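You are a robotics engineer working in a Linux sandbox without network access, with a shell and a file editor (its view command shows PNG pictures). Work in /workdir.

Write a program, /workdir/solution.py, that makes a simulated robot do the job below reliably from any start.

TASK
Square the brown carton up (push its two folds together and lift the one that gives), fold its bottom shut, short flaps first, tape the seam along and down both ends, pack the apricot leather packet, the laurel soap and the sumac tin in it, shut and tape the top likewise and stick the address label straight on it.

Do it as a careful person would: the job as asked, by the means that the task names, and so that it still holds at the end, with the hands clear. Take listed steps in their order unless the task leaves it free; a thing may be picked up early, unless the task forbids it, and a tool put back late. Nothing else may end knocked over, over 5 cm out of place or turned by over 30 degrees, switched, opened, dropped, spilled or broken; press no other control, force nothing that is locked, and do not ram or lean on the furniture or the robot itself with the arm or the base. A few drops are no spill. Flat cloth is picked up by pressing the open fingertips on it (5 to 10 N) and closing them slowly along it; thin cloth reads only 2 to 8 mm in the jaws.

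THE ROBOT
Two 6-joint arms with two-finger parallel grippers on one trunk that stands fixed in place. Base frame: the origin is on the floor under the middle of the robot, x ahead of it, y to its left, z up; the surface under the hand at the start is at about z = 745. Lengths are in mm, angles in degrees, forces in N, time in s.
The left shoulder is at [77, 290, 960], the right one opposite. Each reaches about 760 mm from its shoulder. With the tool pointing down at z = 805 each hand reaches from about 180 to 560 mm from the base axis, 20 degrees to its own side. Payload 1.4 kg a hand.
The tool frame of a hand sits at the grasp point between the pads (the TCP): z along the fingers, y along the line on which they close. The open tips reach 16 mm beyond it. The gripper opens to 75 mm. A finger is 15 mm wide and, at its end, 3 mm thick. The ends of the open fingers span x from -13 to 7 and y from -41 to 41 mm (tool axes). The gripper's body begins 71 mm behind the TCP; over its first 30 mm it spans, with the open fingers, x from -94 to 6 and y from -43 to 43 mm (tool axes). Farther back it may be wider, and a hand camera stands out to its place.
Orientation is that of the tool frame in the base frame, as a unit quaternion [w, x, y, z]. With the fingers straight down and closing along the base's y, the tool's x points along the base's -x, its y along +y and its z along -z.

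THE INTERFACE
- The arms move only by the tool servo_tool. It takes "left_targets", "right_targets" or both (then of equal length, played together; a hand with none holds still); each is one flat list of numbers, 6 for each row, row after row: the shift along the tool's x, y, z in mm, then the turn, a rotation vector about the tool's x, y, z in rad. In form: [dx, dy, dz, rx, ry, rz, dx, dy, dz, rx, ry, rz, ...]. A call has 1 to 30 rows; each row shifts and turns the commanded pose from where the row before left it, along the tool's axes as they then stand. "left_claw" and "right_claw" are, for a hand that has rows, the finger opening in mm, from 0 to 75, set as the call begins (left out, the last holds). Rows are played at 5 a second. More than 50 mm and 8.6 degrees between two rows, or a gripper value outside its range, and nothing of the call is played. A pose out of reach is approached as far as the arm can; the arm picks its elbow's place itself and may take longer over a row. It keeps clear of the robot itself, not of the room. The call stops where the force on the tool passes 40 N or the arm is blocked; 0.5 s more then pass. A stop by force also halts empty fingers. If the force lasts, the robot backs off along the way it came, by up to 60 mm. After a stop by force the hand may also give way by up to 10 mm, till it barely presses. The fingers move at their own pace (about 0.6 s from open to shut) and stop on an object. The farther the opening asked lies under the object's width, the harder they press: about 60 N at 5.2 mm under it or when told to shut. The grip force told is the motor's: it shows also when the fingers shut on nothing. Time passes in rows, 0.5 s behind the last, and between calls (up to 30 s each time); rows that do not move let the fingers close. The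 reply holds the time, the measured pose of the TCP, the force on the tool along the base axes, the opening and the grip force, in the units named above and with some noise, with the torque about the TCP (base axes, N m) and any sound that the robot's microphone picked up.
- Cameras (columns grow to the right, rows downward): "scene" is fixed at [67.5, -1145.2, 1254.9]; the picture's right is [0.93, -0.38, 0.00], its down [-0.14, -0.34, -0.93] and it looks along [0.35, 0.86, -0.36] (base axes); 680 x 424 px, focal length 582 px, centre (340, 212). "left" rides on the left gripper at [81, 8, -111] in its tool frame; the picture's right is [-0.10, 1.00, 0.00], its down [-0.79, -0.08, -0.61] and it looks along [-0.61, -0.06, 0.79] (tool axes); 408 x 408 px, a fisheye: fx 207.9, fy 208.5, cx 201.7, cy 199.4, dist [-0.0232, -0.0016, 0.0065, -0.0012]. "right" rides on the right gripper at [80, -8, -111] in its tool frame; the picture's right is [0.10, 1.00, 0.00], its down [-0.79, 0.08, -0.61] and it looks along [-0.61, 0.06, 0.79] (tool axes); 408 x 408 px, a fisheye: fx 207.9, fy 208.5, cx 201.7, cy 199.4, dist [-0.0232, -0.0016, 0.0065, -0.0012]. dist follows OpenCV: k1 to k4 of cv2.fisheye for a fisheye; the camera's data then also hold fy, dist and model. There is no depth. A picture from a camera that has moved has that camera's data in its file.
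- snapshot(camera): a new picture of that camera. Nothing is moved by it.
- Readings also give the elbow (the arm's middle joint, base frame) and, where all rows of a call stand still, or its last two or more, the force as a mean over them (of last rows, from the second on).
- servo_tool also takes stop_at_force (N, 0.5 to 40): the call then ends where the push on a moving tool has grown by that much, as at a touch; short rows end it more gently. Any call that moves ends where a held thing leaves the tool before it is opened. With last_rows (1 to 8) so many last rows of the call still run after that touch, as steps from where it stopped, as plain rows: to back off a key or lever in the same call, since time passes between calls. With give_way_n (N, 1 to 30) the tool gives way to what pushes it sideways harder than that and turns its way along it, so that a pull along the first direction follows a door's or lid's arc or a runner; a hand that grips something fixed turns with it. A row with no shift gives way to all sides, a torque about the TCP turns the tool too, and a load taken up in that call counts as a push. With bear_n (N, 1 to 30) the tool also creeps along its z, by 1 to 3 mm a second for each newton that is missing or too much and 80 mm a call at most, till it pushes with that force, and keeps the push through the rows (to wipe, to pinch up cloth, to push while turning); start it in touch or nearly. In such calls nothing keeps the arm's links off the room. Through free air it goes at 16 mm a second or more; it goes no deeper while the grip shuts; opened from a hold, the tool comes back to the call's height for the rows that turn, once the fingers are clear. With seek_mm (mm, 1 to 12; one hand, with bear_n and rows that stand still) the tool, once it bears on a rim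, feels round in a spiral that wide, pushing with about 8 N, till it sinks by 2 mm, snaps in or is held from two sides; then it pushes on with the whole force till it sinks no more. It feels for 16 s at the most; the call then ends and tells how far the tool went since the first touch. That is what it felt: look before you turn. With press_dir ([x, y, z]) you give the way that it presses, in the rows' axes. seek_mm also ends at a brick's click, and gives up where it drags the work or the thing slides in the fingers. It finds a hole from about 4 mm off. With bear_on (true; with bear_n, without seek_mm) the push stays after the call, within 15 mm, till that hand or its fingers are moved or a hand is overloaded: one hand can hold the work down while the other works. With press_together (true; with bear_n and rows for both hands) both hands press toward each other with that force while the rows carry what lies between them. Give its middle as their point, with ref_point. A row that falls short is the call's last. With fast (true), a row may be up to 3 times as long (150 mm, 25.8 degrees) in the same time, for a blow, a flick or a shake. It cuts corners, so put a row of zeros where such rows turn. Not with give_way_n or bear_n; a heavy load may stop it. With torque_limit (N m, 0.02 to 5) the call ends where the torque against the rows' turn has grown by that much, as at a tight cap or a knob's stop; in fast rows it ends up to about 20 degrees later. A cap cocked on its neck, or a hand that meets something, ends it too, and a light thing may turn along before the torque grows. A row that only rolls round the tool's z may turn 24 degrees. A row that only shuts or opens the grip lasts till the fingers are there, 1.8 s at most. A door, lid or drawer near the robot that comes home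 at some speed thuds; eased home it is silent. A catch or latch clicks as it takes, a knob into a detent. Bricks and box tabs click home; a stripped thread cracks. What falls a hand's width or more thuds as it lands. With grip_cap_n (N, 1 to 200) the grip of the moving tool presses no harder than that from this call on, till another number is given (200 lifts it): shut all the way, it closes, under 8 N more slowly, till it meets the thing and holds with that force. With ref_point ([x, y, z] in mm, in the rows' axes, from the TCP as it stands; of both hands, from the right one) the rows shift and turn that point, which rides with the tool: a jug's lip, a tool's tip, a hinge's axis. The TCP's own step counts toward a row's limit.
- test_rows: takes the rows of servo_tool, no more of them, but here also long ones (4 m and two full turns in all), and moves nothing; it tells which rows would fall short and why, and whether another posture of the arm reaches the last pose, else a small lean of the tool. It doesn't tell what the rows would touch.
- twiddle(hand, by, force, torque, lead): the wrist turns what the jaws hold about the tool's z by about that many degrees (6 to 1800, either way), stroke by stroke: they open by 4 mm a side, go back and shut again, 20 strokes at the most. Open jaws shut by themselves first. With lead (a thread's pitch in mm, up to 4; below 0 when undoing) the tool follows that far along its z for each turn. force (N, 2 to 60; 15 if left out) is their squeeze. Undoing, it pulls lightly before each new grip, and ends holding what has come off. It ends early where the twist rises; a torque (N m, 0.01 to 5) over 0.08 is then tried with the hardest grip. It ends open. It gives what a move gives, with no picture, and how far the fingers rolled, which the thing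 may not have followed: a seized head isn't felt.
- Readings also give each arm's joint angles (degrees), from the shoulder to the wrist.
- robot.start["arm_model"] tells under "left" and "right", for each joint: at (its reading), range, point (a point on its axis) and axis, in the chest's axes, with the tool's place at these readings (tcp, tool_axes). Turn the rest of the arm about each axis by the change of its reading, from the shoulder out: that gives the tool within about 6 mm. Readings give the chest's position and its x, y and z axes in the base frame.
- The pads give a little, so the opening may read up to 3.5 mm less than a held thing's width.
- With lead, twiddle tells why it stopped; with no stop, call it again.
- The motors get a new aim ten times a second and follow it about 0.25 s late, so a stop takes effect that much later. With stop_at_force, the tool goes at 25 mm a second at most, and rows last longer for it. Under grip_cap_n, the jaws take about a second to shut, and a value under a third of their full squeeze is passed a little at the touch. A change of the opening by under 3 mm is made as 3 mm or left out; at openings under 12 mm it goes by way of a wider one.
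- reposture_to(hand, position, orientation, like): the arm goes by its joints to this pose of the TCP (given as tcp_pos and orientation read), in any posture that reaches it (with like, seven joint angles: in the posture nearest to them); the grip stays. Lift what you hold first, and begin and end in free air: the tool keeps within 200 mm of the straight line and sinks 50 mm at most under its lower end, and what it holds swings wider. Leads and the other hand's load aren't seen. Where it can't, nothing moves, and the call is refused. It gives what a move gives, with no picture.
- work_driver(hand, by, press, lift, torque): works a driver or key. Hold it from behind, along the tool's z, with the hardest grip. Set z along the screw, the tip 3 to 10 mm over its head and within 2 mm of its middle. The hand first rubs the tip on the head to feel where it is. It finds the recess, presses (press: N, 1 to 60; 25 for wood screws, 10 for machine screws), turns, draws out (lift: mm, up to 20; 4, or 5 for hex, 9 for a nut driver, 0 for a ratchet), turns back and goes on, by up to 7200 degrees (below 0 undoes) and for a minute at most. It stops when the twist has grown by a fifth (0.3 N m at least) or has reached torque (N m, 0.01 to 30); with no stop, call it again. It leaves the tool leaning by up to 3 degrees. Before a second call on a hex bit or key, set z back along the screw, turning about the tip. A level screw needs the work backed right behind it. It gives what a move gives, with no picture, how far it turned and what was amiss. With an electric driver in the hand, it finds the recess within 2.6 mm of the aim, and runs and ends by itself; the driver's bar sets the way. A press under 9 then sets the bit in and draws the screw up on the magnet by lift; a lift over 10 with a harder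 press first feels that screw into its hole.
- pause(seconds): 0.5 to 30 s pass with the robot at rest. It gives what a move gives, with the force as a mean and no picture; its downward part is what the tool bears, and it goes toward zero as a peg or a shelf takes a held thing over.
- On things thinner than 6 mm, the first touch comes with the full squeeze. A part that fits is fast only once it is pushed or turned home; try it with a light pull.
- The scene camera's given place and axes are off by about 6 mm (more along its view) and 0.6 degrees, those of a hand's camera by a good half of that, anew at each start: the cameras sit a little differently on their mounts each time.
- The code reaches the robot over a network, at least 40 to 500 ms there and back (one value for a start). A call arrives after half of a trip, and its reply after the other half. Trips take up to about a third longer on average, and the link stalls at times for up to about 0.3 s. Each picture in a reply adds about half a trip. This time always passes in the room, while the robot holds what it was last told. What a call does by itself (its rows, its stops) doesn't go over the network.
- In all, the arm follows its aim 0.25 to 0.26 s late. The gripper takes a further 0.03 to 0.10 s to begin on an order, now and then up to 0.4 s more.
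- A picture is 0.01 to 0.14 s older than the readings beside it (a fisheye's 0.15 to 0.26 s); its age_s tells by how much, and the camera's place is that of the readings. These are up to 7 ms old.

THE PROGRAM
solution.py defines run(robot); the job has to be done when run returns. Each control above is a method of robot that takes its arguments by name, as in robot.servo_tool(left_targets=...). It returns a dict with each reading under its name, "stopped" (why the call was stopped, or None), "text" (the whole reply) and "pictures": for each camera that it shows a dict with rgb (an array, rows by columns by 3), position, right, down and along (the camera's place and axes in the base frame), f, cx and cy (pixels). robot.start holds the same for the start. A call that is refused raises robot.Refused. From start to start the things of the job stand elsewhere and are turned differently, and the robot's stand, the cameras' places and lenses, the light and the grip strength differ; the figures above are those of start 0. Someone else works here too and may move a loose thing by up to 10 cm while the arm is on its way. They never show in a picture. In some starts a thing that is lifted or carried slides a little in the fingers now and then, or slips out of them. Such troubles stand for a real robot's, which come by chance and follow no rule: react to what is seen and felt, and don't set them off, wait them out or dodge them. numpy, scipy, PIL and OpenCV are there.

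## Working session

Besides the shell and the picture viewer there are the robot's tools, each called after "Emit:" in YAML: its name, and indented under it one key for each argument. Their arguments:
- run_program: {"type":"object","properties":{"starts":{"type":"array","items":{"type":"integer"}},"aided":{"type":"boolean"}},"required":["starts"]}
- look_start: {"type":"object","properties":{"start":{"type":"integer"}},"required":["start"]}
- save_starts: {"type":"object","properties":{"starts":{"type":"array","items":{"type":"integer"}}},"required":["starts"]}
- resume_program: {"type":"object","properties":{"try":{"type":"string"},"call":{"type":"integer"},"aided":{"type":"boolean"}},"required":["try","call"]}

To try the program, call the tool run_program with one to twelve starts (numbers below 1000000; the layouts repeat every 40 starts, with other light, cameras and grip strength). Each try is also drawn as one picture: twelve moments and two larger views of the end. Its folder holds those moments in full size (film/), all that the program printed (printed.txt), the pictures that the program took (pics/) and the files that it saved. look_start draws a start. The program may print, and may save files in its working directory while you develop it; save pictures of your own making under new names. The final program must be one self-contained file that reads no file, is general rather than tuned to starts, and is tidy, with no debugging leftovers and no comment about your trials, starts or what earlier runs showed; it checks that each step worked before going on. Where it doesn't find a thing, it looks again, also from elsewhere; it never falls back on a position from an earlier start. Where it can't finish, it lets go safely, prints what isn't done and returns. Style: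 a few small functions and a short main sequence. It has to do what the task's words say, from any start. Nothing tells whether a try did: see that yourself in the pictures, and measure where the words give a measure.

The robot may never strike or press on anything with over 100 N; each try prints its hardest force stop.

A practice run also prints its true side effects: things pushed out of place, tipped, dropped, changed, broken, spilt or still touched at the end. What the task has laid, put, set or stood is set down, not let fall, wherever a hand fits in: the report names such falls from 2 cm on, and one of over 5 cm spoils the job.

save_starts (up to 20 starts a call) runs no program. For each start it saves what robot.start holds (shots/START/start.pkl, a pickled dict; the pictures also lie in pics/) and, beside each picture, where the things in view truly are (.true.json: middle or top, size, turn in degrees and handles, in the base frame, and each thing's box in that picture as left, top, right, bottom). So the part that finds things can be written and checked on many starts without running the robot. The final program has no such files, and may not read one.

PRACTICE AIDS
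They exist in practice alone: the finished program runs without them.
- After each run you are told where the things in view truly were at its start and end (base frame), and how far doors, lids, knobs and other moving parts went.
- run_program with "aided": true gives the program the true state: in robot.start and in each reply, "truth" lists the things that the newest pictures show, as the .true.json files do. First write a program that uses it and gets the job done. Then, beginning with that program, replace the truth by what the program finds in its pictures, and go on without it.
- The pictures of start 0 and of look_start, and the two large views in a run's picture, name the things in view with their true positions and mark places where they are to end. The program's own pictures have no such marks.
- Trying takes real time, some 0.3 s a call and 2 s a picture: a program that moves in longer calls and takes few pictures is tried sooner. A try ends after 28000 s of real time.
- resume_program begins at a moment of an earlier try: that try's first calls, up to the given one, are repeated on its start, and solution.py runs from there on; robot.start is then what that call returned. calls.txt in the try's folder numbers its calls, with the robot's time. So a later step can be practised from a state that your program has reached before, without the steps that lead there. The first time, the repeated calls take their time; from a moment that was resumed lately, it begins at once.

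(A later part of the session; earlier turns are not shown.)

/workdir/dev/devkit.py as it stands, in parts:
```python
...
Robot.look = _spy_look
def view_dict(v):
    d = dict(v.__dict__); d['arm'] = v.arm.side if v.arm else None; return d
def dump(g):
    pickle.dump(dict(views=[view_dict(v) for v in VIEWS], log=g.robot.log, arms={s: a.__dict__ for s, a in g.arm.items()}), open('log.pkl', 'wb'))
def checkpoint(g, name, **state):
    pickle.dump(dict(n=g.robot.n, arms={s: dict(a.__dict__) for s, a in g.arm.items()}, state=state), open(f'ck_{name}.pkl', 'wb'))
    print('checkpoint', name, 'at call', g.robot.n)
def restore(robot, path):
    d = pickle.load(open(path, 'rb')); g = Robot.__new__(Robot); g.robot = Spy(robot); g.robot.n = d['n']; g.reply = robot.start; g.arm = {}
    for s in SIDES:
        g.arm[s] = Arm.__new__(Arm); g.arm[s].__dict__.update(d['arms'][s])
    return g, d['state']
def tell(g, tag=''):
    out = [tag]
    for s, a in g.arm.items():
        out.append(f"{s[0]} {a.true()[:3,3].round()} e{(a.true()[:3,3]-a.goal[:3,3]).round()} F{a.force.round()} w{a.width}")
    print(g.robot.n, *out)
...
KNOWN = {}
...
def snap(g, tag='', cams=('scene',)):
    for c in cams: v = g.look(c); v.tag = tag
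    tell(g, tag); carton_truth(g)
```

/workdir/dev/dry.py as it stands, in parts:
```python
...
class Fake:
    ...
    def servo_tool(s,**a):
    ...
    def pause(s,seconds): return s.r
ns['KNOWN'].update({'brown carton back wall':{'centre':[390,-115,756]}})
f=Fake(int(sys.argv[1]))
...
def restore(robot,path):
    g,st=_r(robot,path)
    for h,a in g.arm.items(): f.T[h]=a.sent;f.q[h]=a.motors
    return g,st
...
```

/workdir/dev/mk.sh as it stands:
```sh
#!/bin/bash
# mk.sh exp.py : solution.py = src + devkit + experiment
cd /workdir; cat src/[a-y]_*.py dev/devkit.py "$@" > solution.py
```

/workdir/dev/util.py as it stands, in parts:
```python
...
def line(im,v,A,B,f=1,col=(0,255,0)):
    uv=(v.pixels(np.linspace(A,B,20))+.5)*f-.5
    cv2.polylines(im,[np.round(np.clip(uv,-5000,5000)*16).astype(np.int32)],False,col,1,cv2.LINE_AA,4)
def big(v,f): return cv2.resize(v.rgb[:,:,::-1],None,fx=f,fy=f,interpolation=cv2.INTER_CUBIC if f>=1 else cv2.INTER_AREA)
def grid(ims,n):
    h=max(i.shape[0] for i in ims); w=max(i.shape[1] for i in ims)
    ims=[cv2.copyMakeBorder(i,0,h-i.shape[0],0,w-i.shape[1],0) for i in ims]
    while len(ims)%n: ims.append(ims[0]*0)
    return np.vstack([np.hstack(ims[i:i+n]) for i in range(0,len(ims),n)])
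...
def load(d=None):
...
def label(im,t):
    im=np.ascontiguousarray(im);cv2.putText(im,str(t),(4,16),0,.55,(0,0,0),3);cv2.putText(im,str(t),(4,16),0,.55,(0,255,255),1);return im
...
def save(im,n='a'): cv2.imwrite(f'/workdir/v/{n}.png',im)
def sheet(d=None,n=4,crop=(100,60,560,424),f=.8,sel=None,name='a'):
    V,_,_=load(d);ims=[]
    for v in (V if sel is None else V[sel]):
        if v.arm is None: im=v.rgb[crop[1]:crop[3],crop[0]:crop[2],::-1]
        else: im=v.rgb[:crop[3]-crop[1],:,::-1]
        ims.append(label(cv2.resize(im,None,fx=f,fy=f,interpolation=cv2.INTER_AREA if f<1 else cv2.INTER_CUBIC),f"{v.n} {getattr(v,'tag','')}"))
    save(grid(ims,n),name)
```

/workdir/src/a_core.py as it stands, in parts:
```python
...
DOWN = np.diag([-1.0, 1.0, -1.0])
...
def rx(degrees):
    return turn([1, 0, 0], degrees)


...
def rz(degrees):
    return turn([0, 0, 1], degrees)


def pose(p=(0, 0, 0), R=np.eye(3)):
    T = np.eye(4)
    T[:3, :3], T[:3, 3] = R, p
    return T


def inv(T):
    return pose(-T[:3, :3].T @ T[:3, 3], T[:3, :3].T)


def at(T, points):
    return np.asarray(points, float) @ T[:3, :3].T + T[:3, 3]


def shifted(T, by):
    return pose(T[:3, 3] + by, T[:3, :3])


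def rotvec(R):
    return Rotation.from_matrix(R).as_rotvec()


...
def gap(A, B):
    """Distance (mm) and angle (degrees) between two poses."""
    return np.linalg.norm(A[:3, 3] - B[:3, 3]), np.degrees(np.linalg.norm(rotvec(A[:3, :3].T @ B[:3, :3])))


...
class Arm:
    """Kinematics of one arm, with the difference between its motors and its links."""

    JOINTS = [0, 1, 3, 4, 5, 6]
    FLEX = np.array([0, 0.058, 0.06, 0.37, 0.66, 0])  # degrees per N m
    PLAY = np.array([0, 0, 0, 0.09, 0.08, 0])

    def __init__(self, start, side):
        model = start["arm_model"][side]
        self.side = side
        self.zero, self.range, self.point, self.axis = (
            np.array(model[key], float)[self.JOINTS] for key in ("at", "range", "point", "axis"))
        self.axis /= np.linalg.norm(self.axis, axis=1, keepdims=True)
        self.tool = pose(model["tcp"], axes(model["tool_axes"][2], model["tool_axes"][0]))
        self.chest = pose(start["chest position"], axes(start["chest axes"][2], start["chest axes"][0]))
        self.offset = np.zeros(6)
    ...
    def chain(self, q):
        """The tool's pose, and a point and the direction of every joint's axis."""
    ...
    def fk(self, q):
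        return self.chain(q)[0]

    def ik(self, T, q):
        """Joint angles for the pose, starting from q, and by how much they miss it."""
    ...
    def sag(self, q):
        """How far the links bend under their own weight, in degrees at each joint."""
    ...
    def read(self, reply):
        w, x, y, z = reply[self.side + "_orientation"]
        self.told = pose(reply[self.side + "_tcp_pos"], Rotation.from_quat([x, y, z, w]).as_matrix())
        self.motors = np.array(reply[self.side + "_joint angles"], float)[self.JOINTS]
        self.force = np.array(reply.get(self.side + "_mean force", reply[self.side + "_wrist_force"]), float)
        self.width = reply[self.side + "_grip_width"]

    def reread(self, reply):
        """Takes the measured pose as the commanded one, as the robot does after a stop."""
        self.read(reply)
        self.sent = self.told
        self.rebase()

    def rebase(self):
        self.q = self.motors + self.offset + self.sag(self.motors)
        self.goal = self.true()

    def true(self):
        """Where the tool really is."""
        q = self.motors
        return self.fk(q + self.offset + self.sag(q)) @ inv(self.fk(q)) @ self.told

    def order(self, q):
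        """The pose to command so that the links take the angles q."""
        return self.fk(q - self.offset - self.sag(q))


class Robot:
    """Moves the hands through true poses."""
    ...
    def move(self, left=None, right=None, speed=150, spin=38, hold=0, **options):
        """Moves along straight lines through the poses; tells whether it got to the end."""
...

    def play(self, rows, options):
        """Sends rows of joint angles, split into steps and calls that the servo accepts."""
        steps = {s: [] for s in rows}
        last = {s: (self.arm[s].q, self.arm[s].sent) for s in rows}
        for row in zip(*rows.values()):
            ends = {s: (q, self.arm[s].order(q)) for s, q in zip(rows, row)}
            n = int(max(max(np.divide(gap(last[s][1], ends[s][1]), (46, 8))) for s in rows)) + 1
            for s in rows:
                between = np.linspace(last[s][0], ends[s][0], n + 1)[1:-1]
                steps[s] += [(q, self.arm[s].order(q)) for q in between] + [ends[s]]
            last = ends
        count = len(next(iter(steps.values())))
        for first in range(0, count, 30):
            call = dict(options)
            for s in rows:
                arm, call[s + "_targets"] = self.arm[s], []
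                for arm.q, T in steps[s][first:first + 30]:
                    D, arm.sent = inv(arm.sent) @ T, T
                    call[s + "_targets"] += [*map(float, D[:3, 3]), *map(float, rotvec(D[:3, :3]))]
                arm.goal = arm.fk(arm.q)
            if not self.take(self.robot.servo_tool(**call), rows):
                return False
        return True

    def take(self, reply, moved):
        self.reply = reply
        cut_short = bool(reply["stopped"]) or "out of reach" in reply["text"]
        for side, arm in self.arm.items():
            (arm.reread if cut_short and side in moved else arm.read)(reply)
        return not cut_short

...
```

View /workdir/v/a.png

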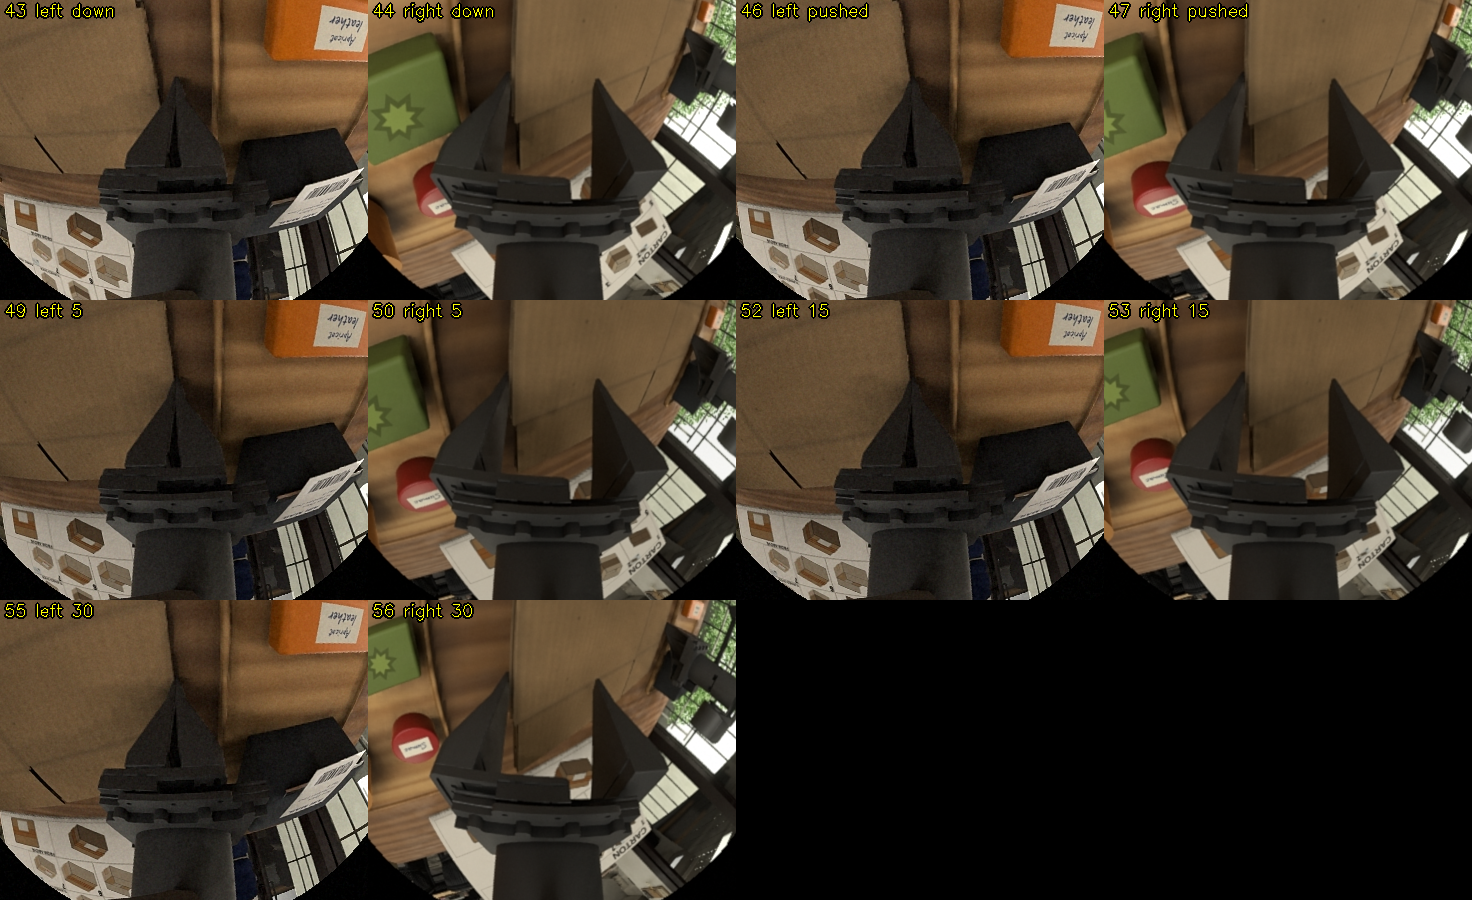

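```bash
cd /workdir; cat > dev/e8.py <<'E'
def tip(p, R, y=0.0):
    return pose(np.asarray(p, float) - R @ [-1, y, 16], R)
def run(robot):
    g, st = restore(robot, '/workdir/runs/012_start18/ck_folds.pkl'); C = st['C']
    H = ('right',)
    try:
        RR = rx(35) @ DOWN
        g.move(left=tip(C + [0, 122, -15], DOWN), right=tip(C + [0, -274, -12], RR, -31), speed=40); tell(g)
        for d in (15, 25, 35, 45, 55):
            g.move(left=tip(C + [0, 110 - d, -12], DOWN), right=tip(C + [0, -255 + d, -8 if d < 20 else 12], RR, -31), speed=30); snap(g, d, H)
        snap(g)
    finally: dump(g)
E
dev/mk.sh dev/e8.py; python3 dev/dry.py 18 | grep -E "DRY|Trou|Error"; cd dev; python3 -c "
from util import *
V,_,_=load()
ims=[]
for v in V[:4]:
    im=big(v,2); t=[t for t in v.truth if t['name']=='brown carton'][0]; B=pose(t['centre'],rz(t['yaw']))
    for u in (-110,260): line(im,v,at(B,[u,-130,6]),at(B,[u,130,6]),2)
    for s in (-1,1):
        y=s*v.opening/2
        for a,b in (((4,y,16),(-6,y,16)),((4,y,16),(5,y,-50)),((4,y,16),(4,y+3*s,16))): line(im,v,at(v.hand,a),at(v.hand,b),2,(0,0,255))
    ims.append(im[250:550,220:600]); print(v.arm.offset,v.arm.mount)
save(grid(ims,4))"
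```

```text
[0.5 0.  0.  0.8 0.3 5.8] [ -0.2   0.1  -0.1   3.7   0.  -10.5]
[-0.1  0.   0.3  1.8  2.   3.3] [-0.2  0.1  0.1 -2.1  1.4  3.8]
[0.5 0.  0.  0.8 0.3 5.8] [ -0.2   0.1  -0.1   3.7   0.  -10.5]
[-0.1  0.   0.3  1.8  2.   3.3] [-0.2  0.1  0.1 -2.1  1.4  3.8]
```

View /workdir/v/a.png

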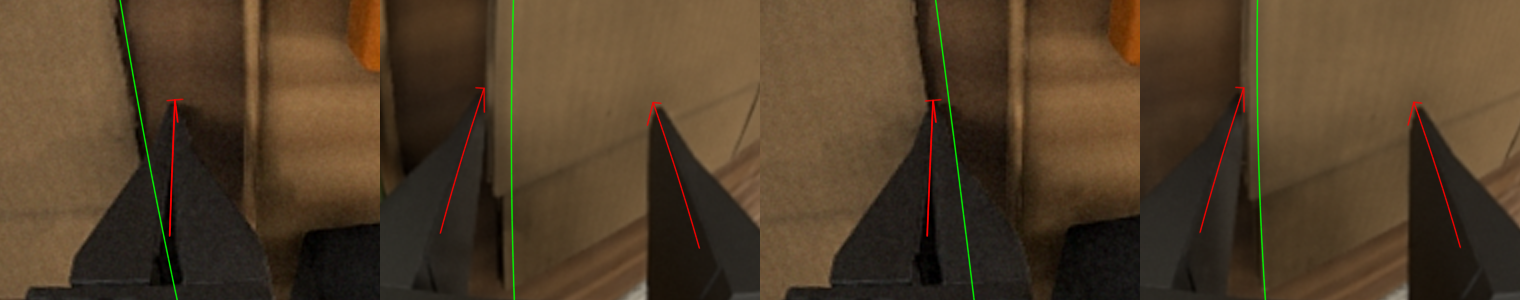

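Emit:
resume_program:
  try: "012_start18"
  call: 41
  aided: true

```text
start 18: the program ran to its end; ended at 57 s after 12 calls; force stops 0; side effects: parcel right is still touched; parcel left is still touched; picture: runs/014_start18/film.png
truly, at the start (base frame, mm): apricot leather packet middle [364.0, 280.0, 760.0], turned -90.0 degrees; brown carton inside top [400.0, 2.0, 823.0], turned -90.0 degrees; laurel soap middle [399.0, -300.0, 766.0], turned -88.0 degrees; sumac tin middle [499.0, -301.0, 763.0], turned -92.0 degrees; address label middle [502.0, 279.0, 825.0], turned -90.0 degrees; brown carton back bottom flap middle [356.0, -148.0, 756.0], turned to 0.0 degrees (shut 90.0, open 0.0); brown carton left bottom flap middle [360.0, 37.0, 753.0], turned to 0.0 degrees (shut 90.0, open 0.0); brown carton right bottom flap middle [360.0, -183.0, 749.0], turned to -0.0 degrees (shut 90.0, open 0.0); brown carton front bottom flap middle [356.0, 2.0, 747.0], turned to 0.0 degrees (shut 90.0, open 0.0); brown carton back wall middle [450.0, -148.0, 756.0], turned to 178.0 degrees (shut 90.0, open 0.0); brown carton left wall middle [450.0, 37.0, 753.0], turned to 2.0 degrees (shut 90.0, open 0.0); label tray middle [459.0, 279.0, 751.0], turned -90.0 degrees; brown carton left top flap middle [540.0, 37.0, 753.0], turned to 0.0 degrees (shut 90.0, open 0.0); brown carton back top flap middle [544.0, -148.0, 756.0], turned to 0.0 degrees (shut 90.0, open 0.0); brown carton right top flap middle [540.0, -183.0, 749.0], turned to -0.0 degrees (shut 90.0, open 0.0); label feeder middle [535.0, 279.0, 787.0], turned -90.0 degrees
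truly, at the end (base frame, mm): brown carton middle [405.0, 45.0, 747.0], turned -90.0 degrees; apricot leather packet middle [364.0, 280.0, 760.0], turned -90.0 degrees; brown carton inside top [356.0, 45.0, 823.0], turned -90.0 degrees; laurel soap middle [399.0, -300.0, 766.0], turned -88.0 degrees; sumac tin middle [499.0, -301.0, 763.0], turned -92.0 degrees; address label middle [502.0, 279.0, 825.0], turned -90.0 degrees; brown carton right wall middle [406.0, -140.0, 749.0], turned to 2.0 degrees (shut 90.0, open 0.0); brown carton left wall middle [405.0, 80.0, 753.0], turned to 2.0 degrees (shut 90.0, open 0.0); brown carton back wall middle [406.0, -105.0, 756.0], turned to 178.0 degrees (shut 90.0, open 0.0); brown carton right top flap middle [496.0, -140.0, 749.0], turned to -0.0 degrees (shut 90.0, open 0.0); brown carton left top flap middle [495.0, 80.0, 753.0], turned to 0.0 degrees (shut 90.0, open 0.0); brown carton back top flap middle [500.0, -105.0, 756.0], turned to 0.0 degrees (shut 90.0, open 0.0); brown carton right bottom flap middle [316.0, -141.0, 749.0], turned to -0.0 degrees (shut 90.0, open 0.0); brown carton left bottom flap middle [315.0, 80.0, 753.0], turned to 0.0 degrees (shut 90.0, open 0.0); label tray middle [459.0, 279.0, 751.0], turned -90.0 degrees; brown carton front top flap middle [499.0, 45.0, 747.0], turned to 0.0 degrees (shut 90.0, open 0.0)
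truly, parts that move: brown carton back bottom flap turns from 90 (shut) to 0 (open) degrees: 0 at the start, 0 to 0 on the way, 0 at the end; brown carton left bottom flap turns from 90 (shut) to 0 (open) degrees: 0 at the start, 0 to 0 on the way, 0 at the end; brown carton right bottom flap turns from 90 (shut) to 0 (open) degrees: -0 at the start, -0 to -0 on the way, -0 at the end; brown carton front bottom flap turns from 90 (shut) to 0 (open) degrees: 0 at the start, 0 to 0 on the way, 0 at the end; brown carton back wall turns from 90 (shut) to 0 (open) degrees: 178 at the start, 178 to 178 on the way, 178 at the end; brown carton left wall turns from 90 (shut) to 0 (open) degrees: 2 at the start, 2 to 2 on the way, 2 at the end; brown carton left top flap turns from 90 (shut) to 0 (open) degrees: 0 at the start, 0 to 0 on the way, 0 at the end; brown carton back top flap turns from 90 (shut) to 0 (open) degrees: 0 at the start, 0 to 0 on the way, 0 at the end
42  l [407. 158. 757.] e[ 2. -1. 11.] F[1. 0. 7.] w0.0 r [ 407. -217.  777.] e[ 2.  4. 13.] F[-1.  2.  4.] w59.9
44 15 l [405. 148. 757.] e[ 0. 16.  8.] F[-2.  4.  4.] w0.0 r [ 410. -198.  773.] e[  5. -12.   5.] F[-4. -3.  5.] w60.0
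     B178 Bt0 C[406  45 747]y-90t0 Ft0 L2 Lb0 Lt0 R2 Rb-0 Rt-0
46 25 l [405. 147. 757.] e[ 0. 25.  8.] F[-2.  6.  4.] w0.0 r [ 409. -197.  776.] e[  4. -20. -12.] F[-6. -4. -0.] w60.4
     B178 Bt0 C[406  45 748]y-90t1 Ft0 L2 Lb0 Lt0 R2 Rb-0 Rt-0
48 35 l [405. 146. 757.] e[ 0. 34.  8.] F[-5. 10.  5.] w0.0 r [ 409. -194.  773.] e[  4. -28. -14.] F[-1. -9. -1.] w60.6
     B178 Bt0 C[405  45 747]y-90t0 Ft0 L2 Lb0 Lt0 R2 Rb-0 Rt-0
50 45 l [405. 146. 757.] e[ 0. 44.  8.] F[-2. 11.  4.] w0.0 r [ 409. -193.  772.] e[  4. -36. -16.] F[  2. -11.  -1.] w60.8
     B178 Bt0 C[405  45 747]y-90t0 Ft0 L2 Lb0 Lt0 R2 Rb-0 Rt-0
52 55 l [405. 145. 757.] e[ 0. 53.  8.] F[-2. 12.  4.] w0.0 r [ 409. -192.  771.] e[  4. -45. -17.] F[  0. -10.  -0.] w61.0
     B178 Bt0 C[405  45 747]y-90t0 Ft0 L2 Lb0 Lt0 R2 Rb-0 Rt-0
53  l [405. 145. 757.] e[ 0. 53.  8.] F[-2. 12.  4.] w0.0 r [ 409. -192.  771.] e[  4. -45. -17.] F[  0. -10.  -0.] w61.0
     B178 Bt0 C[405  45 747]y-90t0 Ft0 L2 Lb0 Lt0 R2 Rb-0 Rt-0
```

```bash
cd /workdir/dev; cat > /tmp/k.py <<'E'
from util import *
def tip(p, R, y=0.0): return pose(np.asarray(p, float) - R @ [-1, y, 16], R)
V,arms,log=load('014'); C=np.array([406,37,745.]); RR=rx(35)@DOWN
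goals=[dict(left=tip(C + [0, 122, -15], DOWN), right=tip(C + [0, -274, -12], RR, -31))]+[dict(left=tip(C + [0, 110 - d, -12], DOWN), right=tip(C + [0, -255 + d, -8 if d < 20 else 12], RR, -31)) for d in (15,25,35,45,55)]
R=[r for n,k,r in log if k=='servo_tool']
np.set_printoptions(precision=2)
print(R[-1]['text'])
for s,a in arms.items():
    for G,r in zip(goals,R):
        q,_=a.ik(G[s],a.q); qc=q-a.offset-a.sag(q); m=np.array(r[s+'_joint angles'])[a.JOINTS]
        F,p,d=a.chain(m); J=np.vstack([np.cross(d,F[:3,3]-p).T/1000,d.T]); tau=-J.T@np.r_[r[s+'_wrist_force'],r[s+'_torque']]
        print(s,qc-m,tau,(tau/np.radians(qc-m)).round())
E
PYTHONPATH=. python3 /tmp/k.py
```

```text
Traceback (most recent call last):
  File "/tmp/k.py", line 1, in <module>
    from util import *
  File "/workdir/dev/util.py", line 2, in <module>
    for _f in sorted(glob.glob('/workdir/src/[a-y]_*.py')): exec(compile(open(_f).read(),_f,'exec'))
                                                            ~~~~^^^^^^^^^^^^^^^^^^^^^^^^^^^^^^^^^^^^
  File "/workdir/src/a_core.py", line 2, in <module>
    import cv2
ModuleNotFoundError: No module named 'cv2'
```

```bash
cd /workdir/dev; echo $PYTHONPATH; cp /tmp/k.py k1.py; python3 k1.py
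```

```text
time: 57.1
left_tcp_pos: [413.6, 148.5, 761.5]
left_orientation: [0.004, 0.049, 0.996, 0.08]
left_wrist_force: [-2.3, 11.7, 4.2]
left_torque: [-0.08, -0.07, -0.03]
left_grip_width: 0.0
left_grasp_force: 34.7
left_joint angles: [24.8, 50.1, 0.0, 84.6, 48.3, 98.7, 19.3]
left_elbow: [261.9, 207.0, 1129.0]
right_tcp_pos: [421.8, -185.9, 777.1]
right_orientation: [0.041, -0.024, 0.97, 0.24]
right_wrist_force: [0.0, -10.2, -0.5]
right_torque: [-0.22, -0.01, 0.0]
right_grip_width: 61.0
right_grasp_force: 4.8
right_joint angles: [5.4, 40.5, 0.0, 102.5, 29.8, 62.7, 4.4]
right_elbow: [251.0, -282.0, 1161.2]
left joints allow a turn about the tool's z of: [140.0, -90.0]
right joints allow a turn about the tool's z of: [110.0, -130.0]
chest position: [-0.2, 0.1, 960.0]
chest axes: [[1.0, 0.0, 0.0001], [0.0, 1.0, 0.0], [-0.0001, 0.0, 1.0]]
left [-0.03  1.16  0.77 -1.75 -0.1  -0.02] [ 0.25  2.49  1.33 -0.1  -0.03 -0.01] [-507.  123.   99.    3.   16.   32.]
left [ 1.    1.43 -0.5  -1.78 -2.6   1.31] [ 1.14  0.81 -0.61 -0.99 -0.46  0.22] [65. 33. 71. 32. 10. 10.]
left [ 1.63  1.37 -0.67 -2.56 -4.    1.84] [ 1.88  0.5  -0.98 -1.11 -0.78  0.29] [66. 21. 84. 25. 11.  9.]
left [ 1.94  1.06 -0.33 -3.69 -5.8   2.24] [ 2.78  0.16 -2.44 -2.35 -1.22  0.56] [ 82.   9. 426.  36.  12.  14.]
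left [ 2.42  1.19 -0.79 -4.27 -7.3   2.63] [ 3.43  0.32 -1.64 -1.68 -1.51  0.51] [ 81.  15. 119.  23.  12.  11.]
left [ 2.78  1.07 -0.84 -5.12 -9.    3.09] [ 3.76  0.24 -1.79 -1.8  -1.61  0.54] [ 77.  13. 123.  20.  10.  10.]
right [-0.33  1.6   0.32 -1.38  0.86 -0.93] [-0.56  1.13  0.23 -0.39  0.4  -0.23] [97. 41. 41. 16. 27. 14.]
right [ 1.37  1.1   0.09 -0.59 -1.34  0.27] [ 0.68  1.12 -0.59 -0.95  0.01  0.01] [  28.   58. -399.   92.   -0.    1.]
right [ 1.54 -0.67 -0.08  0.71 -4.18  0.96] [ 0.85 -1.03 -2.09 -1.11 -0.63  0.15] [  32.   88. 1534.  -89.    9.    9.]
right [ 2.   -0.54 -0.13  0.3  -6.09  1.44] [ 3.09 -0.63 -0.84 -0.4  -1.42  0.41] [ 89.  66. 376. -76.  13.  16.]
right [ 2.55 -0.46 -0.26 -0.36 -7.78  2.1 ] [ 4.2  -0.17  0.3   0.29 -1.8   0.44] [ 94.  22. -65. -45.  13.  12.]
right [ 3.2  -0.24 -0.17 -1.38 -9.55  2.55] [ 3.69 -0.36 -0.47 -0.22 -1.73  0.43] [ 66.  85. 157.   9.  10.  10.]
```

```bash
cd /workdir; python3 - <<'E'
import re
s=open('src/a_core.py').read()
s=s.replace('''    PLAY = np.array([0, 0, 0, 0.09, 0.08, 0])
''','''    PLAY = np.array([0, 0, 0, 0.09, 0.08, 0])
    GIVE = np.degrees(1 / np.array([80, 80, 80, 25, 10, 10]))  # of the motors, in degrees per N m
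''')
s=s.replace('''        self.sent = self.told
        self.rebase()''','''        self.sent, self.push = self.told, np.zeros(3)
        self.rebase()''')
s=s.replace('''    def order(self, q):
        """The pose to command so that the links take the angles q."""
        return self.fk(q - self.offset - self.sag(q))''','''    def order(self, row):
        """The pose to command so that the links take the angles row[:6] while the tool pushes with row[6:]."""
        q = row[:6]
        F, points, dirs = self.chain(q)
        torque = np.cross(dirs, F[:3, 3] - points) @ row[6:] / 1000
        return self.fk(q - self.offset - self.sag(q) + torque * (self.GIVE + self.FLEX))''')
a=s.index('    def play(self'); b=s.index('    def take(self')
s=s[:a]+'''    def play(self, rows, options):
        """Sends rows of joint angles, split into steps and calls that the servo accepts."""
        steps = {s: [] for s in rows}
        last = {s: (np.r_[self.arm[s].q, self.arm[s].push], self.arm[s].sent) for s in rows}
        for s, angles in rows.items():
            pushes = np.linspace(self.arm[s].push, options.pop(s + "_push", self.arm[s].push), len(angles) + 1)
            rows[s] = np.hstack([angles, pushes[1:]])
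        for row in zip(*rows.values()):
            ends = {s: (r, self.arm[s].order(r)) for s, r in zip(rows, row)}
            n = int(max(max(np.divide(gap(last[s][1], ends[s][1]), (46, 8))) for s in rows)) + 1
            for s in rows:
                between = np.linspace(last[s][0], ends[s][0], n + 1)[1:-1]
                steps[s] += [(r, self.arm[s].order(r)) for r in between] + [ends[s]]
            last = ends
        count = len(next(iter(steps.values())))
        for first in range(0, count, 30):
            call = dict(options)
            for s in rows:
                arm, call[s + "_targets"] = self.arm[s], []
                for row, T in steps[s][first:first + 30]:
                    D, arm.sent = inv(arm.sent) @ T, T
                    call[s + "_targets"] += [*map(float, D[:3, 3]), *map(float, rotvec(D[:3, :3]))]
                arm.q, arm.push, arm.goal = row[:6], row[6:], arm.fk(row[:6])
            if not self.take(self.robot.servo_tool(**call), rows):
                return False
        return True

'''+s[b:]
open('src/a_core.py','w').write(s)
s=open('dev/devkit.py').read()
s=s.replace("g.arm[s] = Arm.__new__(Arm); g.arm[s].__dict__.update(d['arms'][s])","g.arm[s] = Arm.__new__(Arm); g.arm[s].push = np.zeros(3); g.arm[s].__dict__.update(d['arms'][s])")
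s=s.replace("def view_dict","""_take = Robot.take
def _spy_take(self, reply, moved):
    self.robot.log[-1][2]['sent'] = {s: a.sent for s, a in self.arm.items()}
    return _take(self, reply, moved)
Robot.take = _spy_take
def view_dict""")
s=s.replace("F{a.force.round()} w{a.width}","a{gap(a.true(),a.goal)[1]:.0f} F{a.force.round()} w{a.width:.0f}")
open('dev/devkit.py','w').write(s)
E
cat > dev/e8.py <<'E'
def tip(p, R, y=0.0):
    return pose(np.asarray(p, float) - R @ [-1, y, 16], R)
def run(robot):
    g, st = restore(robot, '/workdir/runs/012_start18/ck_folds.pkl'); C = st['C']
    H = ('right',)
    try:
        RR = rx(35) @ DOWN
        g.move(left=tip(C + [0, 122, -4], DOWN), right=tip(C + [0, -274, 0], RR, -31), left_push=[0, 0, -4], right_push=[0, 0, -4], speed=40); tell(g)
        g.move(left=tip(C + [0, 113, -4], DOWN), right=tip(C + [0, -258, 0], RR, -31), left_push=[0, -6, -4], right_push=[0, 6, -4], speed=10); snap(g, 'in', H)
        g.move(left=tip(C + [0, 113, -4], DOWN), right=tip(C + [0, -258, 25], RR, -31), left_push=[0, -8, -4], right_push=[0, 8, 1], speed=30); snap(g, 'up', H)
        for S in (12, 16, 20, 24):
            g.move(left=tip(C + [0, 113, -4], DOWN), right=tip(C + [0, -258, 25], RR, -31), left_push=[0, -S, -4], right_push=[0, S, 2], hold=3); snap(g, S, H)
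            if KNOWN['brown carton left wall']['now'] > 10: break
        snap(g)
    finally: dump(g)
E
cat > dev/go.sh <<'E'
#!/bin/bash
# go.sh exp.py start : build + dry run
cd /workdir; dev/mk.sh $1; python3 dev/dry.py ${2:-18} 2>&1 | grep -E -A3 "DRY|Trou|Error|Traceback" | cut -c1-220 | tail -${3:-20}; echo built
E
chmod +x dev/go.sh; sed -i "s/ns\['KNOWN'\].update({'brown carton back wall':{'centre':\[390,-115,756\]}})/ns['KNOWN'].update({k:dict(centre=[390,-115,756],now=0) for k in ('brown carton back wall','brown carton left wall')})/" dev/dry.py; dev/go.sh dev/e8.py
```

```text
built
```

Emit:
resume_program:
  try: "012_start18"
  call: 41
  aided: true

```text
start 18: the program ran to its end; ended at 61 s after 14 calls; force stops 0; side effects: parcel right is still touched; parcel back is still touched; parcel left is still touched; picture: runs/015_start18/film.png
truly, at the start (base frame, mm): apricot leather packet middle [364.0, 280.0, 760.0], turned -90.0 degrees; brown carton inside top [400.0, 2.0, 823.0], turned -90.0 degrees; laurel soap middle [399.0, -300.0, 766.0], turned -88.0 degrees; sumac tin middle [499.0, -301.0, 763.0], turned -92.0 degrees; address label middle [502.0, 279.0, 825.0], turned -90.0 degrees; brown carton back bottom flap middle [356.0, -148.0, 756.0], turned to 0.0 degrees (shut 90.0, open 0.0); brown carton left bottom flap middle [360.0, 37.0, 753.0], turned to 0.0 degrees (shut 90.0, open 0.0); brown carton right bottom flap middle [360.0, -183.0, 749.0], turned to -0.0 degrees (shut 90.0, open 0.0); brown carton front bottom flap middle [356.0, 2.0, 747.0], turned to 0.0 degrees (shut 90.0, open 0.0); brown carton back wall middle [450.0, -148.0, 756.0], turned to 178.0 degrees (shut 90.0, open 0.0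); brown carton left wall middle [450.0, 37.0, 753.0], turned to 2.0 degrees (shut 90.0, open 0.0); label tray middle [459.0, 279.0, 751.0], turned -90.0 degrees; brown carton left top flap middle [540.0, 37.0, 753.0], turned to 0.0 degrees (shut 90.0, open 0.0); brown carton back top flap middle [544.0, -148.0, 756.0], turned to 0.0 degrees (shut 90.0, open 0.0); brown carton right top flap middle [540.0, -183.0, 749.0], turned to -0.0 degrees (shut 90.0, open 0.0); label feeder middle [535.0, 279.0, 787.0], turned -90.0 degrees
truly, at the end (base frame, mm): brown carton middle [399.0, 17.0, 779.0], turned -88.0 degrees; apricot leather packet middle [364.0, 280.0, 760.0], turned -90.0 degrees; brown carton inside top [349.0, 38.0, 852.0], turned -88.0 degrees; laurel soap middle [398.0, -305.0, 766.0], turned -88.0 degrees; sumac tin middle [499.0, -301.0, 763.0], turned -92.0 degrees; address label middle [502.0, 279.0, 825.0], turned -90.0 degrees; brown carton right wall middle [405.0, -159.0, 835.0], turned to 2.0 degrees (shut 90.0, open 0.0); brown carton back wall middle [404.0, -123.0, 831.0], turned to 178.0 degrees (shut 90.0, open 0.0); brown carton left wall middle [398.0, 53.0, 775.0], turned to 2.0 degrees (shut 90.0, open 0.0); brown carton back top flap middle [497.0, -120.0, 831.0], turned to 0.0 degrees (shut 90.0, open 0.0); brown carton right bottom flap middle [315.0, -162.0, 835.0], turned to -0.0 degrees (shut 90.0, open 0.0); brown carton back bottom flap middle [310.0, -127.0, 831.0], turned to 0.0 degrees (shut 90.0, open 0.0); brown carton left top flap middle [488.0, 56.0, 775.0], turned to 0.0 degrees (shut 90.0, open 0.0); brown carton left bottom flap middle [308.0, 50.0, 775.0], turned to 0.0 degrees (shut 90.0, open 0.0); brown carton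 front top flap middle [493.0, 20.0, 779.0], turned to 0.0 degrees (shut 90.0, open 0.0); brown carton front bottom flap middle [305.0, 14.0, 779.0], turned to 0.0 degrees (shut 90.0, open 0.0)
truly, parts that move: brown carton back bottom flap turns from 90 (shut) to 0 (open) degrees: 0 at the start, 0 to 0 on the way, 0 at the end; brown carton left bottom flap turns from 90 (shut) to 0 (open) degrees: 0 at the start, 0 to 0 on the way, 0 at the end; brown carton right bottom flap turns from 90 (shut) to 0 (open) degrees: -0 at the start, -0 to -0 on the way, -0 at the end; brown carton front bottom flap turns from 90 (shut) to 0 (open) degrees: 0 at the start, 0 to 0 on the way, 0 at the end; brown carton back wall turns from 90 (shut) to 0 (open) degrees: 178 at the start, 178 to 178 on the way, 178 at the end; brown carton left wall turns from 90 (shut) to 0 (open) degrees: 2 at the start, 2 to 2 on the way, 2 at the end; brown carton left top flap turns from 90 (shut) to 0 (open) degrees: 0 at the start, 0 to 0 on the way, 0 at the end; brown carton back top flap turns from 90 (shut) to 0 (open) degrees: 0 at the start, 0 to 0 on the way, 0 at the end
42  l [407. 158. 757.] e[ 2. -1. -0.] a0 F[1. 0. 5.] w0 r [ 405. -222.  775.] e[-0. -1. -1.] a1 F[3. 3. 1.] w60
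44 in l [403. 143. 758.] e[-2. -7.  1.] a2 F[6. 3. 2.] w0 r [ 403. -205.  774.] e[-2. -0. -2.] a1 F[ 1. -5.  2.] w60
     B178 Bb0 Bt0 C[406  39 747]y-90t0 L2 Lb0 Lt0 R2 Rb-0 Rt-0
46 up l [398. 133. 757.] e[ -7. -17.   0.] a5 F[-2.  4.  6.] w0 r [ 404. -185.  808.] e[-1. 20.  7.] a5 F[-6. -2. -0.] w60
     B178 Bb0 Bt0 C[404  29 766]y-88t10 Ft0 L2 Lb0 Lt0 R2 Rb-0
48 12 l [395. 118. 758.] e[-10. -32.   1.] a7 F[-1.  5. -1.] w0 r [ 400. -171.  820.] e[-5. 33. 19.] a9 F[ 2. -5.  1.] w60
     B178 Bb0 Bt0 C[401  15 774]y-89t15 Fb0 Ft0 L2 Lb0 Lt0 R2 Rb-0
50 16 l [394. 116. 758.] e[-11. -34.   1.] a8 F[ 3.  8. -2.] w0 r [ 400. -168.  827.] e[-5. 36. 27.] a10 F[-5. -6.  1.] w60
     B178 Bb0 Bt0 C[401  15 776]y-88t15 Fb0 Ft0 L2 Lb0 Lt0 R2 Rb-0
52 20 l [394. 115. 759.] e[-11. -35.   2.] a8 F[ 0. 12. -2.] w0 r [ 400. -165.  834.] e[-5. 40. 33.] a12 F[ -2. -10.   2.] w61
     B178 Bb0 Bt0 C[400  16 777]y-88t16 Fb0 Ft0 L2 Lb0 Lt0 R2 Rb-0
54 24 l [392. 115. 759.] e[-13. -35.   2.] a8 F[-2. 17. -1.] w0 r [ 400. -161.  841.] e[-5. 44. 40.] a14 F[  1. -16.   4.] w61
     B178 Bb0 Bt0 C[399  17 779]y-88t17 Fb0 Ft0 L2 Lb0 Lt0 R2 Rb-0
55  l [392. 115. 759.] e[-13. -35.   2.] a8 F[-2. 17. -1.] w0 r [ 400. -161.  841.] e[-5. 44. 40.] a14 F[  1. -16.   4.] w61
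     B178 Bb0 Bt0 C[399  17 779]y-88t17 Fb0 Ft0 L2 Lb0 Lt0 R2 Rb-0
```

```bash
cd /workdir/dev; python3 -c "
from util import *
V,_,_=load()
save(grid([label(big(v,1.0)[60:400,20:388] if v.arm else big(v,1)[80:420,150:518],f'{v.n} {v.name} {v.tag}') for v in V],4))"
```

```text
(no output)
```

View /workdir/v/a.png

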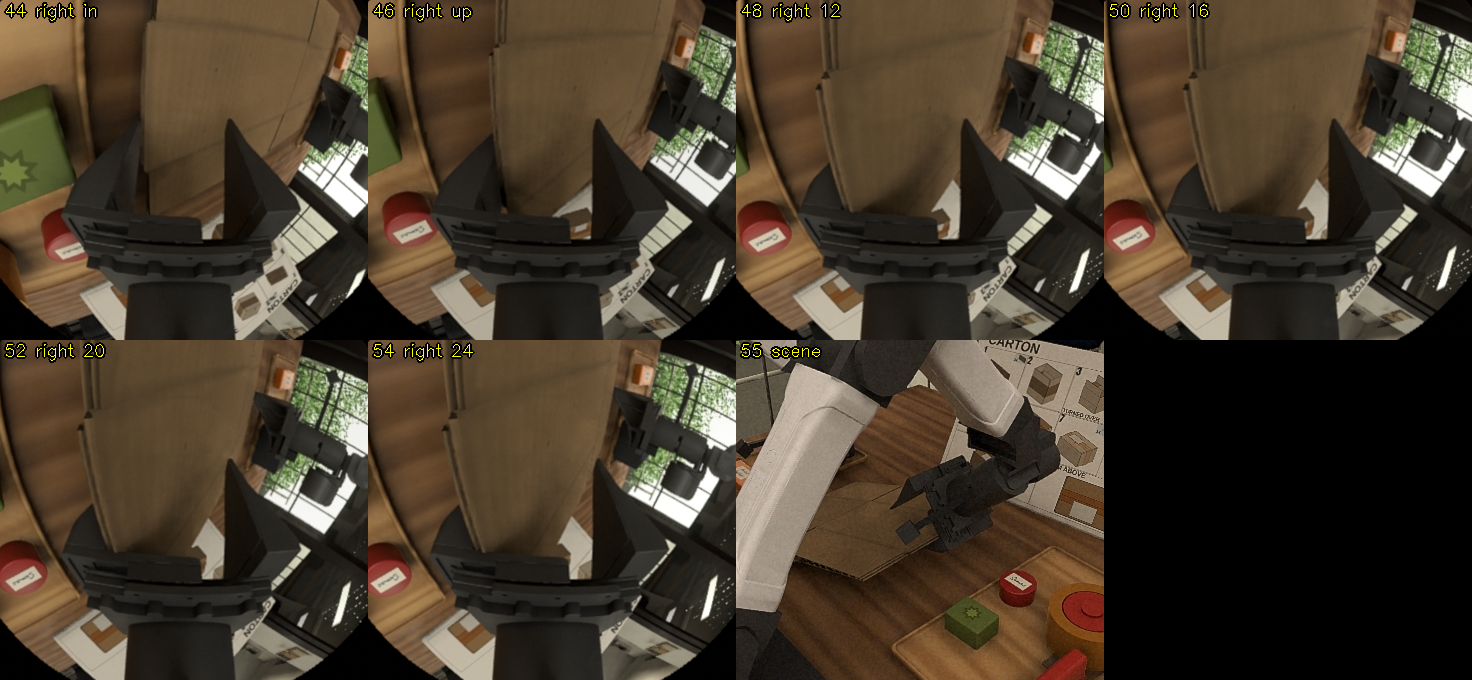

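```bash
cd /workdir; cat > dev/e9.py <<'E'
def tip(p, R, y=0.0):
    return pose(np.asarray(p, float) - R @ [4, y, 16], R)
def run(robot):
    g, st = restore(robot, '/workdir/runs/012_start18/ck_folds.pkl'); C = st['C']
    H = ('scene',)
    try:
        RL, RR = rz(88) @ DOWN, rz(-90) @ DOWN
        g.move(left=shifted(g.arm['left'].goal, [0, 0, 50]), right=shifted(g.arm['right'].goal, [0, 0, 50]))
        g.move(left=tip(C + [0, 122, 50], RL), right=tip(C + [0, -274, 50], RR), left_claw=30, right_claw=30)
        g.move(left=tip(C + [0, 122, -4], RL), right=tip(C + [0, -274, 0], RR), left_push=[0, 0, -3], right_push=[0, 0, -3], speed=40); tell(g)
        checkpoint(g, 'folds', C=C)
        for S in (6, 12, 18, 24, 30):
            g.move(left=tip(C + [0, 108, -4], RL), right=tip(C + [0, -258, 0], RR), left_push=[0, -S, -2], right_push=[0, S, -2 if S < 10 else 1], hold=5); snap(g, S, H)
            if KNOWN['brown carton left wall']['now'] > 10: break
        snap(g, '', ('left', 'right'))
    finally: dump(g)
E
dev/go.sh dev/e9.py
```

```text
built
```

Emit:
resume_program:
  try: "012_start18"
  call: 41
  aided: true

```text
start 18: the program ran to its end; ended at 66 s after 15 calls; force stops 0; side effects: parcel right is still touched; parcel left is still touched; picture: runs/016_start18/film.png
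truly, at the start (base frame, mm): apricot leather packet middle [364.0, 280.0, 760.0], turned -90.0 degrees; brown carton inside top [400.0, 2.0, 823.0], turned -90.0 degrees; laurel soap middle [399.0, -300.0, 766.0], turned -88.0 degrees; sumac tin middle [499.0, -301.0, 763.0], turned -92.0 degrees; address label middle [502.0, 279.0, 825.0], turned -90.0 degrees; brown carton back bottom flap middle [356.0, -148.0, 756.0], turned to 0.0 degrees (shut 90.0, open 0.0); brown carton left bottom flap middle [360.0, 37.0, 753.0], turned to 0.0 degrees (shut 90.0, open 0.0); brown carton right bottom flap middle [360.0, -183.0, 749.0], turned to -0.0 degrees (shut 90.0, open 0.0); brown carton front bottom flap middle [356.0, 2.0, 747.0], turned to 0.0 degrees (shut 90.0, open 0.0); brown carton back wall middle [450.0, -148.0, 756.0], turned to 178.0 degrees (shut 90.0, open 0.0); brown carton left wall middle [450.0, 37.0, 753.0], turned to 2.0 degrees (shut 90.0, open 0.0); label tray middle [459.0, 279.0, 751.0], turned -90.0 degrees; brown carton left top flap middle [540.0, 37.0, 753.0], turned to 0.0 degrees (shut 90.0, open 0.0); brown carton back top flap middle [544.0, -148.0, 756.0], turned to 0.0 degrees (shut 90.0, open 0.0); brown carton right top flap middle [540.0, -183.0, 749.0], turned to -0.0 degrees (shut 90.0, open 0.0); label feeder middle [535.0, 279.0, 787.0], turned -90.0 degrees
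truly, at the end (base frame, mm): apricot leather packet middle [364.0, 280.0, 760.0], turned -90.0 degrees; laurel soap middle [399.0, -300.0, 766.0], turned -88.0 degrees; sumac tin middle [499.0, -301.0, 763.0], turned -92.0 degrees; address label middle [502.0, 279.0, 825.0], turned -90.0 degrees; brown carton left wall middle [401.0, 78.0, 753.0], turned to 2.0 degrees (shut 90.0, open 0.0); brown carton right wall middle [402.0, -142.0, 749.0], turned to 2.0 degrees (shut 90.0, open 0.0); brown carton back wall middle [402.0, -107.0, 756.0], turned to 178.0 degrees (shut 90.0, open 0.0); brown carton left top flap middle [491.0, 79.0, 754.0], turned to -0.2 degrees (shut 90.0, open 0.0); brown carton left bottom flap middle [311.0, 78.0, 753.0], turned to 0.0 degrees (shut 90.0, open 0.0); brown carton right bottom flap middle [312.0, -142.0, 749.0], turned to -0.0 degrees (shut 90.0, open 0.0); label tray middle [459.0, 279.0, 751.0], turned -90.0 degrees; brown carton back top flap middle [495.0, -106.0, 756.0], turned to 0.0 degrees (shut 90.0, open 0.0); brown carton front bottom flap middle [307.0, 43.0, 747.0], turned to 0.3 degrees (shut 90.0, open 0.0); brown carton back bottom flap middle [308.0, -107.0, 756.0], turned to 0.0 degrees (shut 90.0, open 0.0); tape gun tray middle [461.0, -385.0, 751.0], turned -92.0 degrees; label feeder middle [535.0, 279.0, 787.0], turned -90.0 degrees
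truly, parts that move: brown carton back bottom flap turns from 90 (shut) to 0 (open) degrees: 0 at the start, 0 to 0 on the way, 0 at the end; brown carton left bottom flap turns from 90 (shut) to 0 (open) degrees: 0 at the start, 0 to 0 on the way, 0 at the end; brown carton right bottom flap turns from 90 (shut) to 0 (open) degrees: -0 at the start, -0 to -0 on the way, -0 at the end; brown carton front bottom flap turns from 90 (shut) to 0 (open) degrees: 0 at the start, 0 to 0.3 on the way, 0.3 at the end; brown carton back wall turns from 90 (shut) to 0 (open) degrees: 178 at the start, 178 to 178 on the way, 178 at the end; brown carton left wall turns from 90 (shut) to 0 (open) degrees: 2 at the start, 2 to 2 on the way, 2 at the end; brown carton left top flap turns from 90 (shut) to 0 (open) degrees: 0 at the start, -0.2 to 0 on the way, -0.2 at the end; brown carton back top flap turns from 90 (shut) to 0 (open) degrees: 0 at the start, 0 to 0 on the way, 0 at the end
44  l [400. 164. 757.] e[-6.  1. -0.] a1 F[-5.  2.  6.] w30 r [ 403. -243.  763.] e[-3. -2.  2.] a1 F[-1.  0.  5.] w30
checkpoint folds at call 44
46 6 l [401. 151. 758.] e[-5.  2.  1.] a2 F[1. 7. 2.] w30 r [ 403. -223.  758.] e[-3.  2. -3.] a1 F[ 4. -4. -0.] w30
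     B178 Bt0 C[405  45 747]y-90t0 Ft0 L2 Lb0 Lt0 R2 Rb-0 Rt-0
48 12 l [401. 149. 758.] e[-5.  0.  1.] a2 F[ 0. 11.  2.] w30 r [ 403. -222.  760.] e[-3.  3. -1.] a2 F[ -0. -10.  -2.] w30
     B178 Bt0 C[405  44 747]y-90t0 Ft0 L2 Lb0 Lt0 R2 Rb-0 Rt-0
50 18 l [400. 148. 759.] e[-6. -1.  2.] a2 F[-2. 18.  0.] w30 r [ 402. -220.  762.] e[-4.  5.  1.] a2 F[ -1. -17.  -1.] w30
     B178 Bt0 C[404  44 748]y-90t0 Ft0 L2 Lb0 Lt0 R2 Rb-0 Rt-0
52 24 l [399. 147. 760.] e[-7. -2.  3.] a2 F[ 0. 22.  1.] w30 r [ 401. -217.  763.] e[-5.  8.  2.] a3 F[ -3. -22.   0.] w30
     B178 Bt0 C[403  45 748]y-90t1 Ft0 L2 Lb0 Lt0 R2 Rb-0 Rt-0
54 30 l [399. 145. 761.] e[-7. -4.  4.] a3 F[ 7. 28. -1.] w30 r [ 401. -215.  765.] e[-5. 10.  4.] a3 F[ -0. -28.  -0.] w30
     B178 Bt0 C[402  45 749]y-90t1 Ft1 L2 Lb0 Lt-0 R2 Rb-0 Rt-0
56  l [399. 145. 761.] e[-7. -4.  4.] a3 F[ 7. 28. -1.] w30 r [ 401. -215.  765.] e[-5. 10.  4.] a3 F[ -0. -28.  -0.] w30
     B178 Bb0 Bt0 Fb0 L2 Lb0 Lt-0 R2 Rb-0
```

```bash
cd /workdir/dev; python3 -c "from util import *; sheet()"
```

```text
(no output)
```

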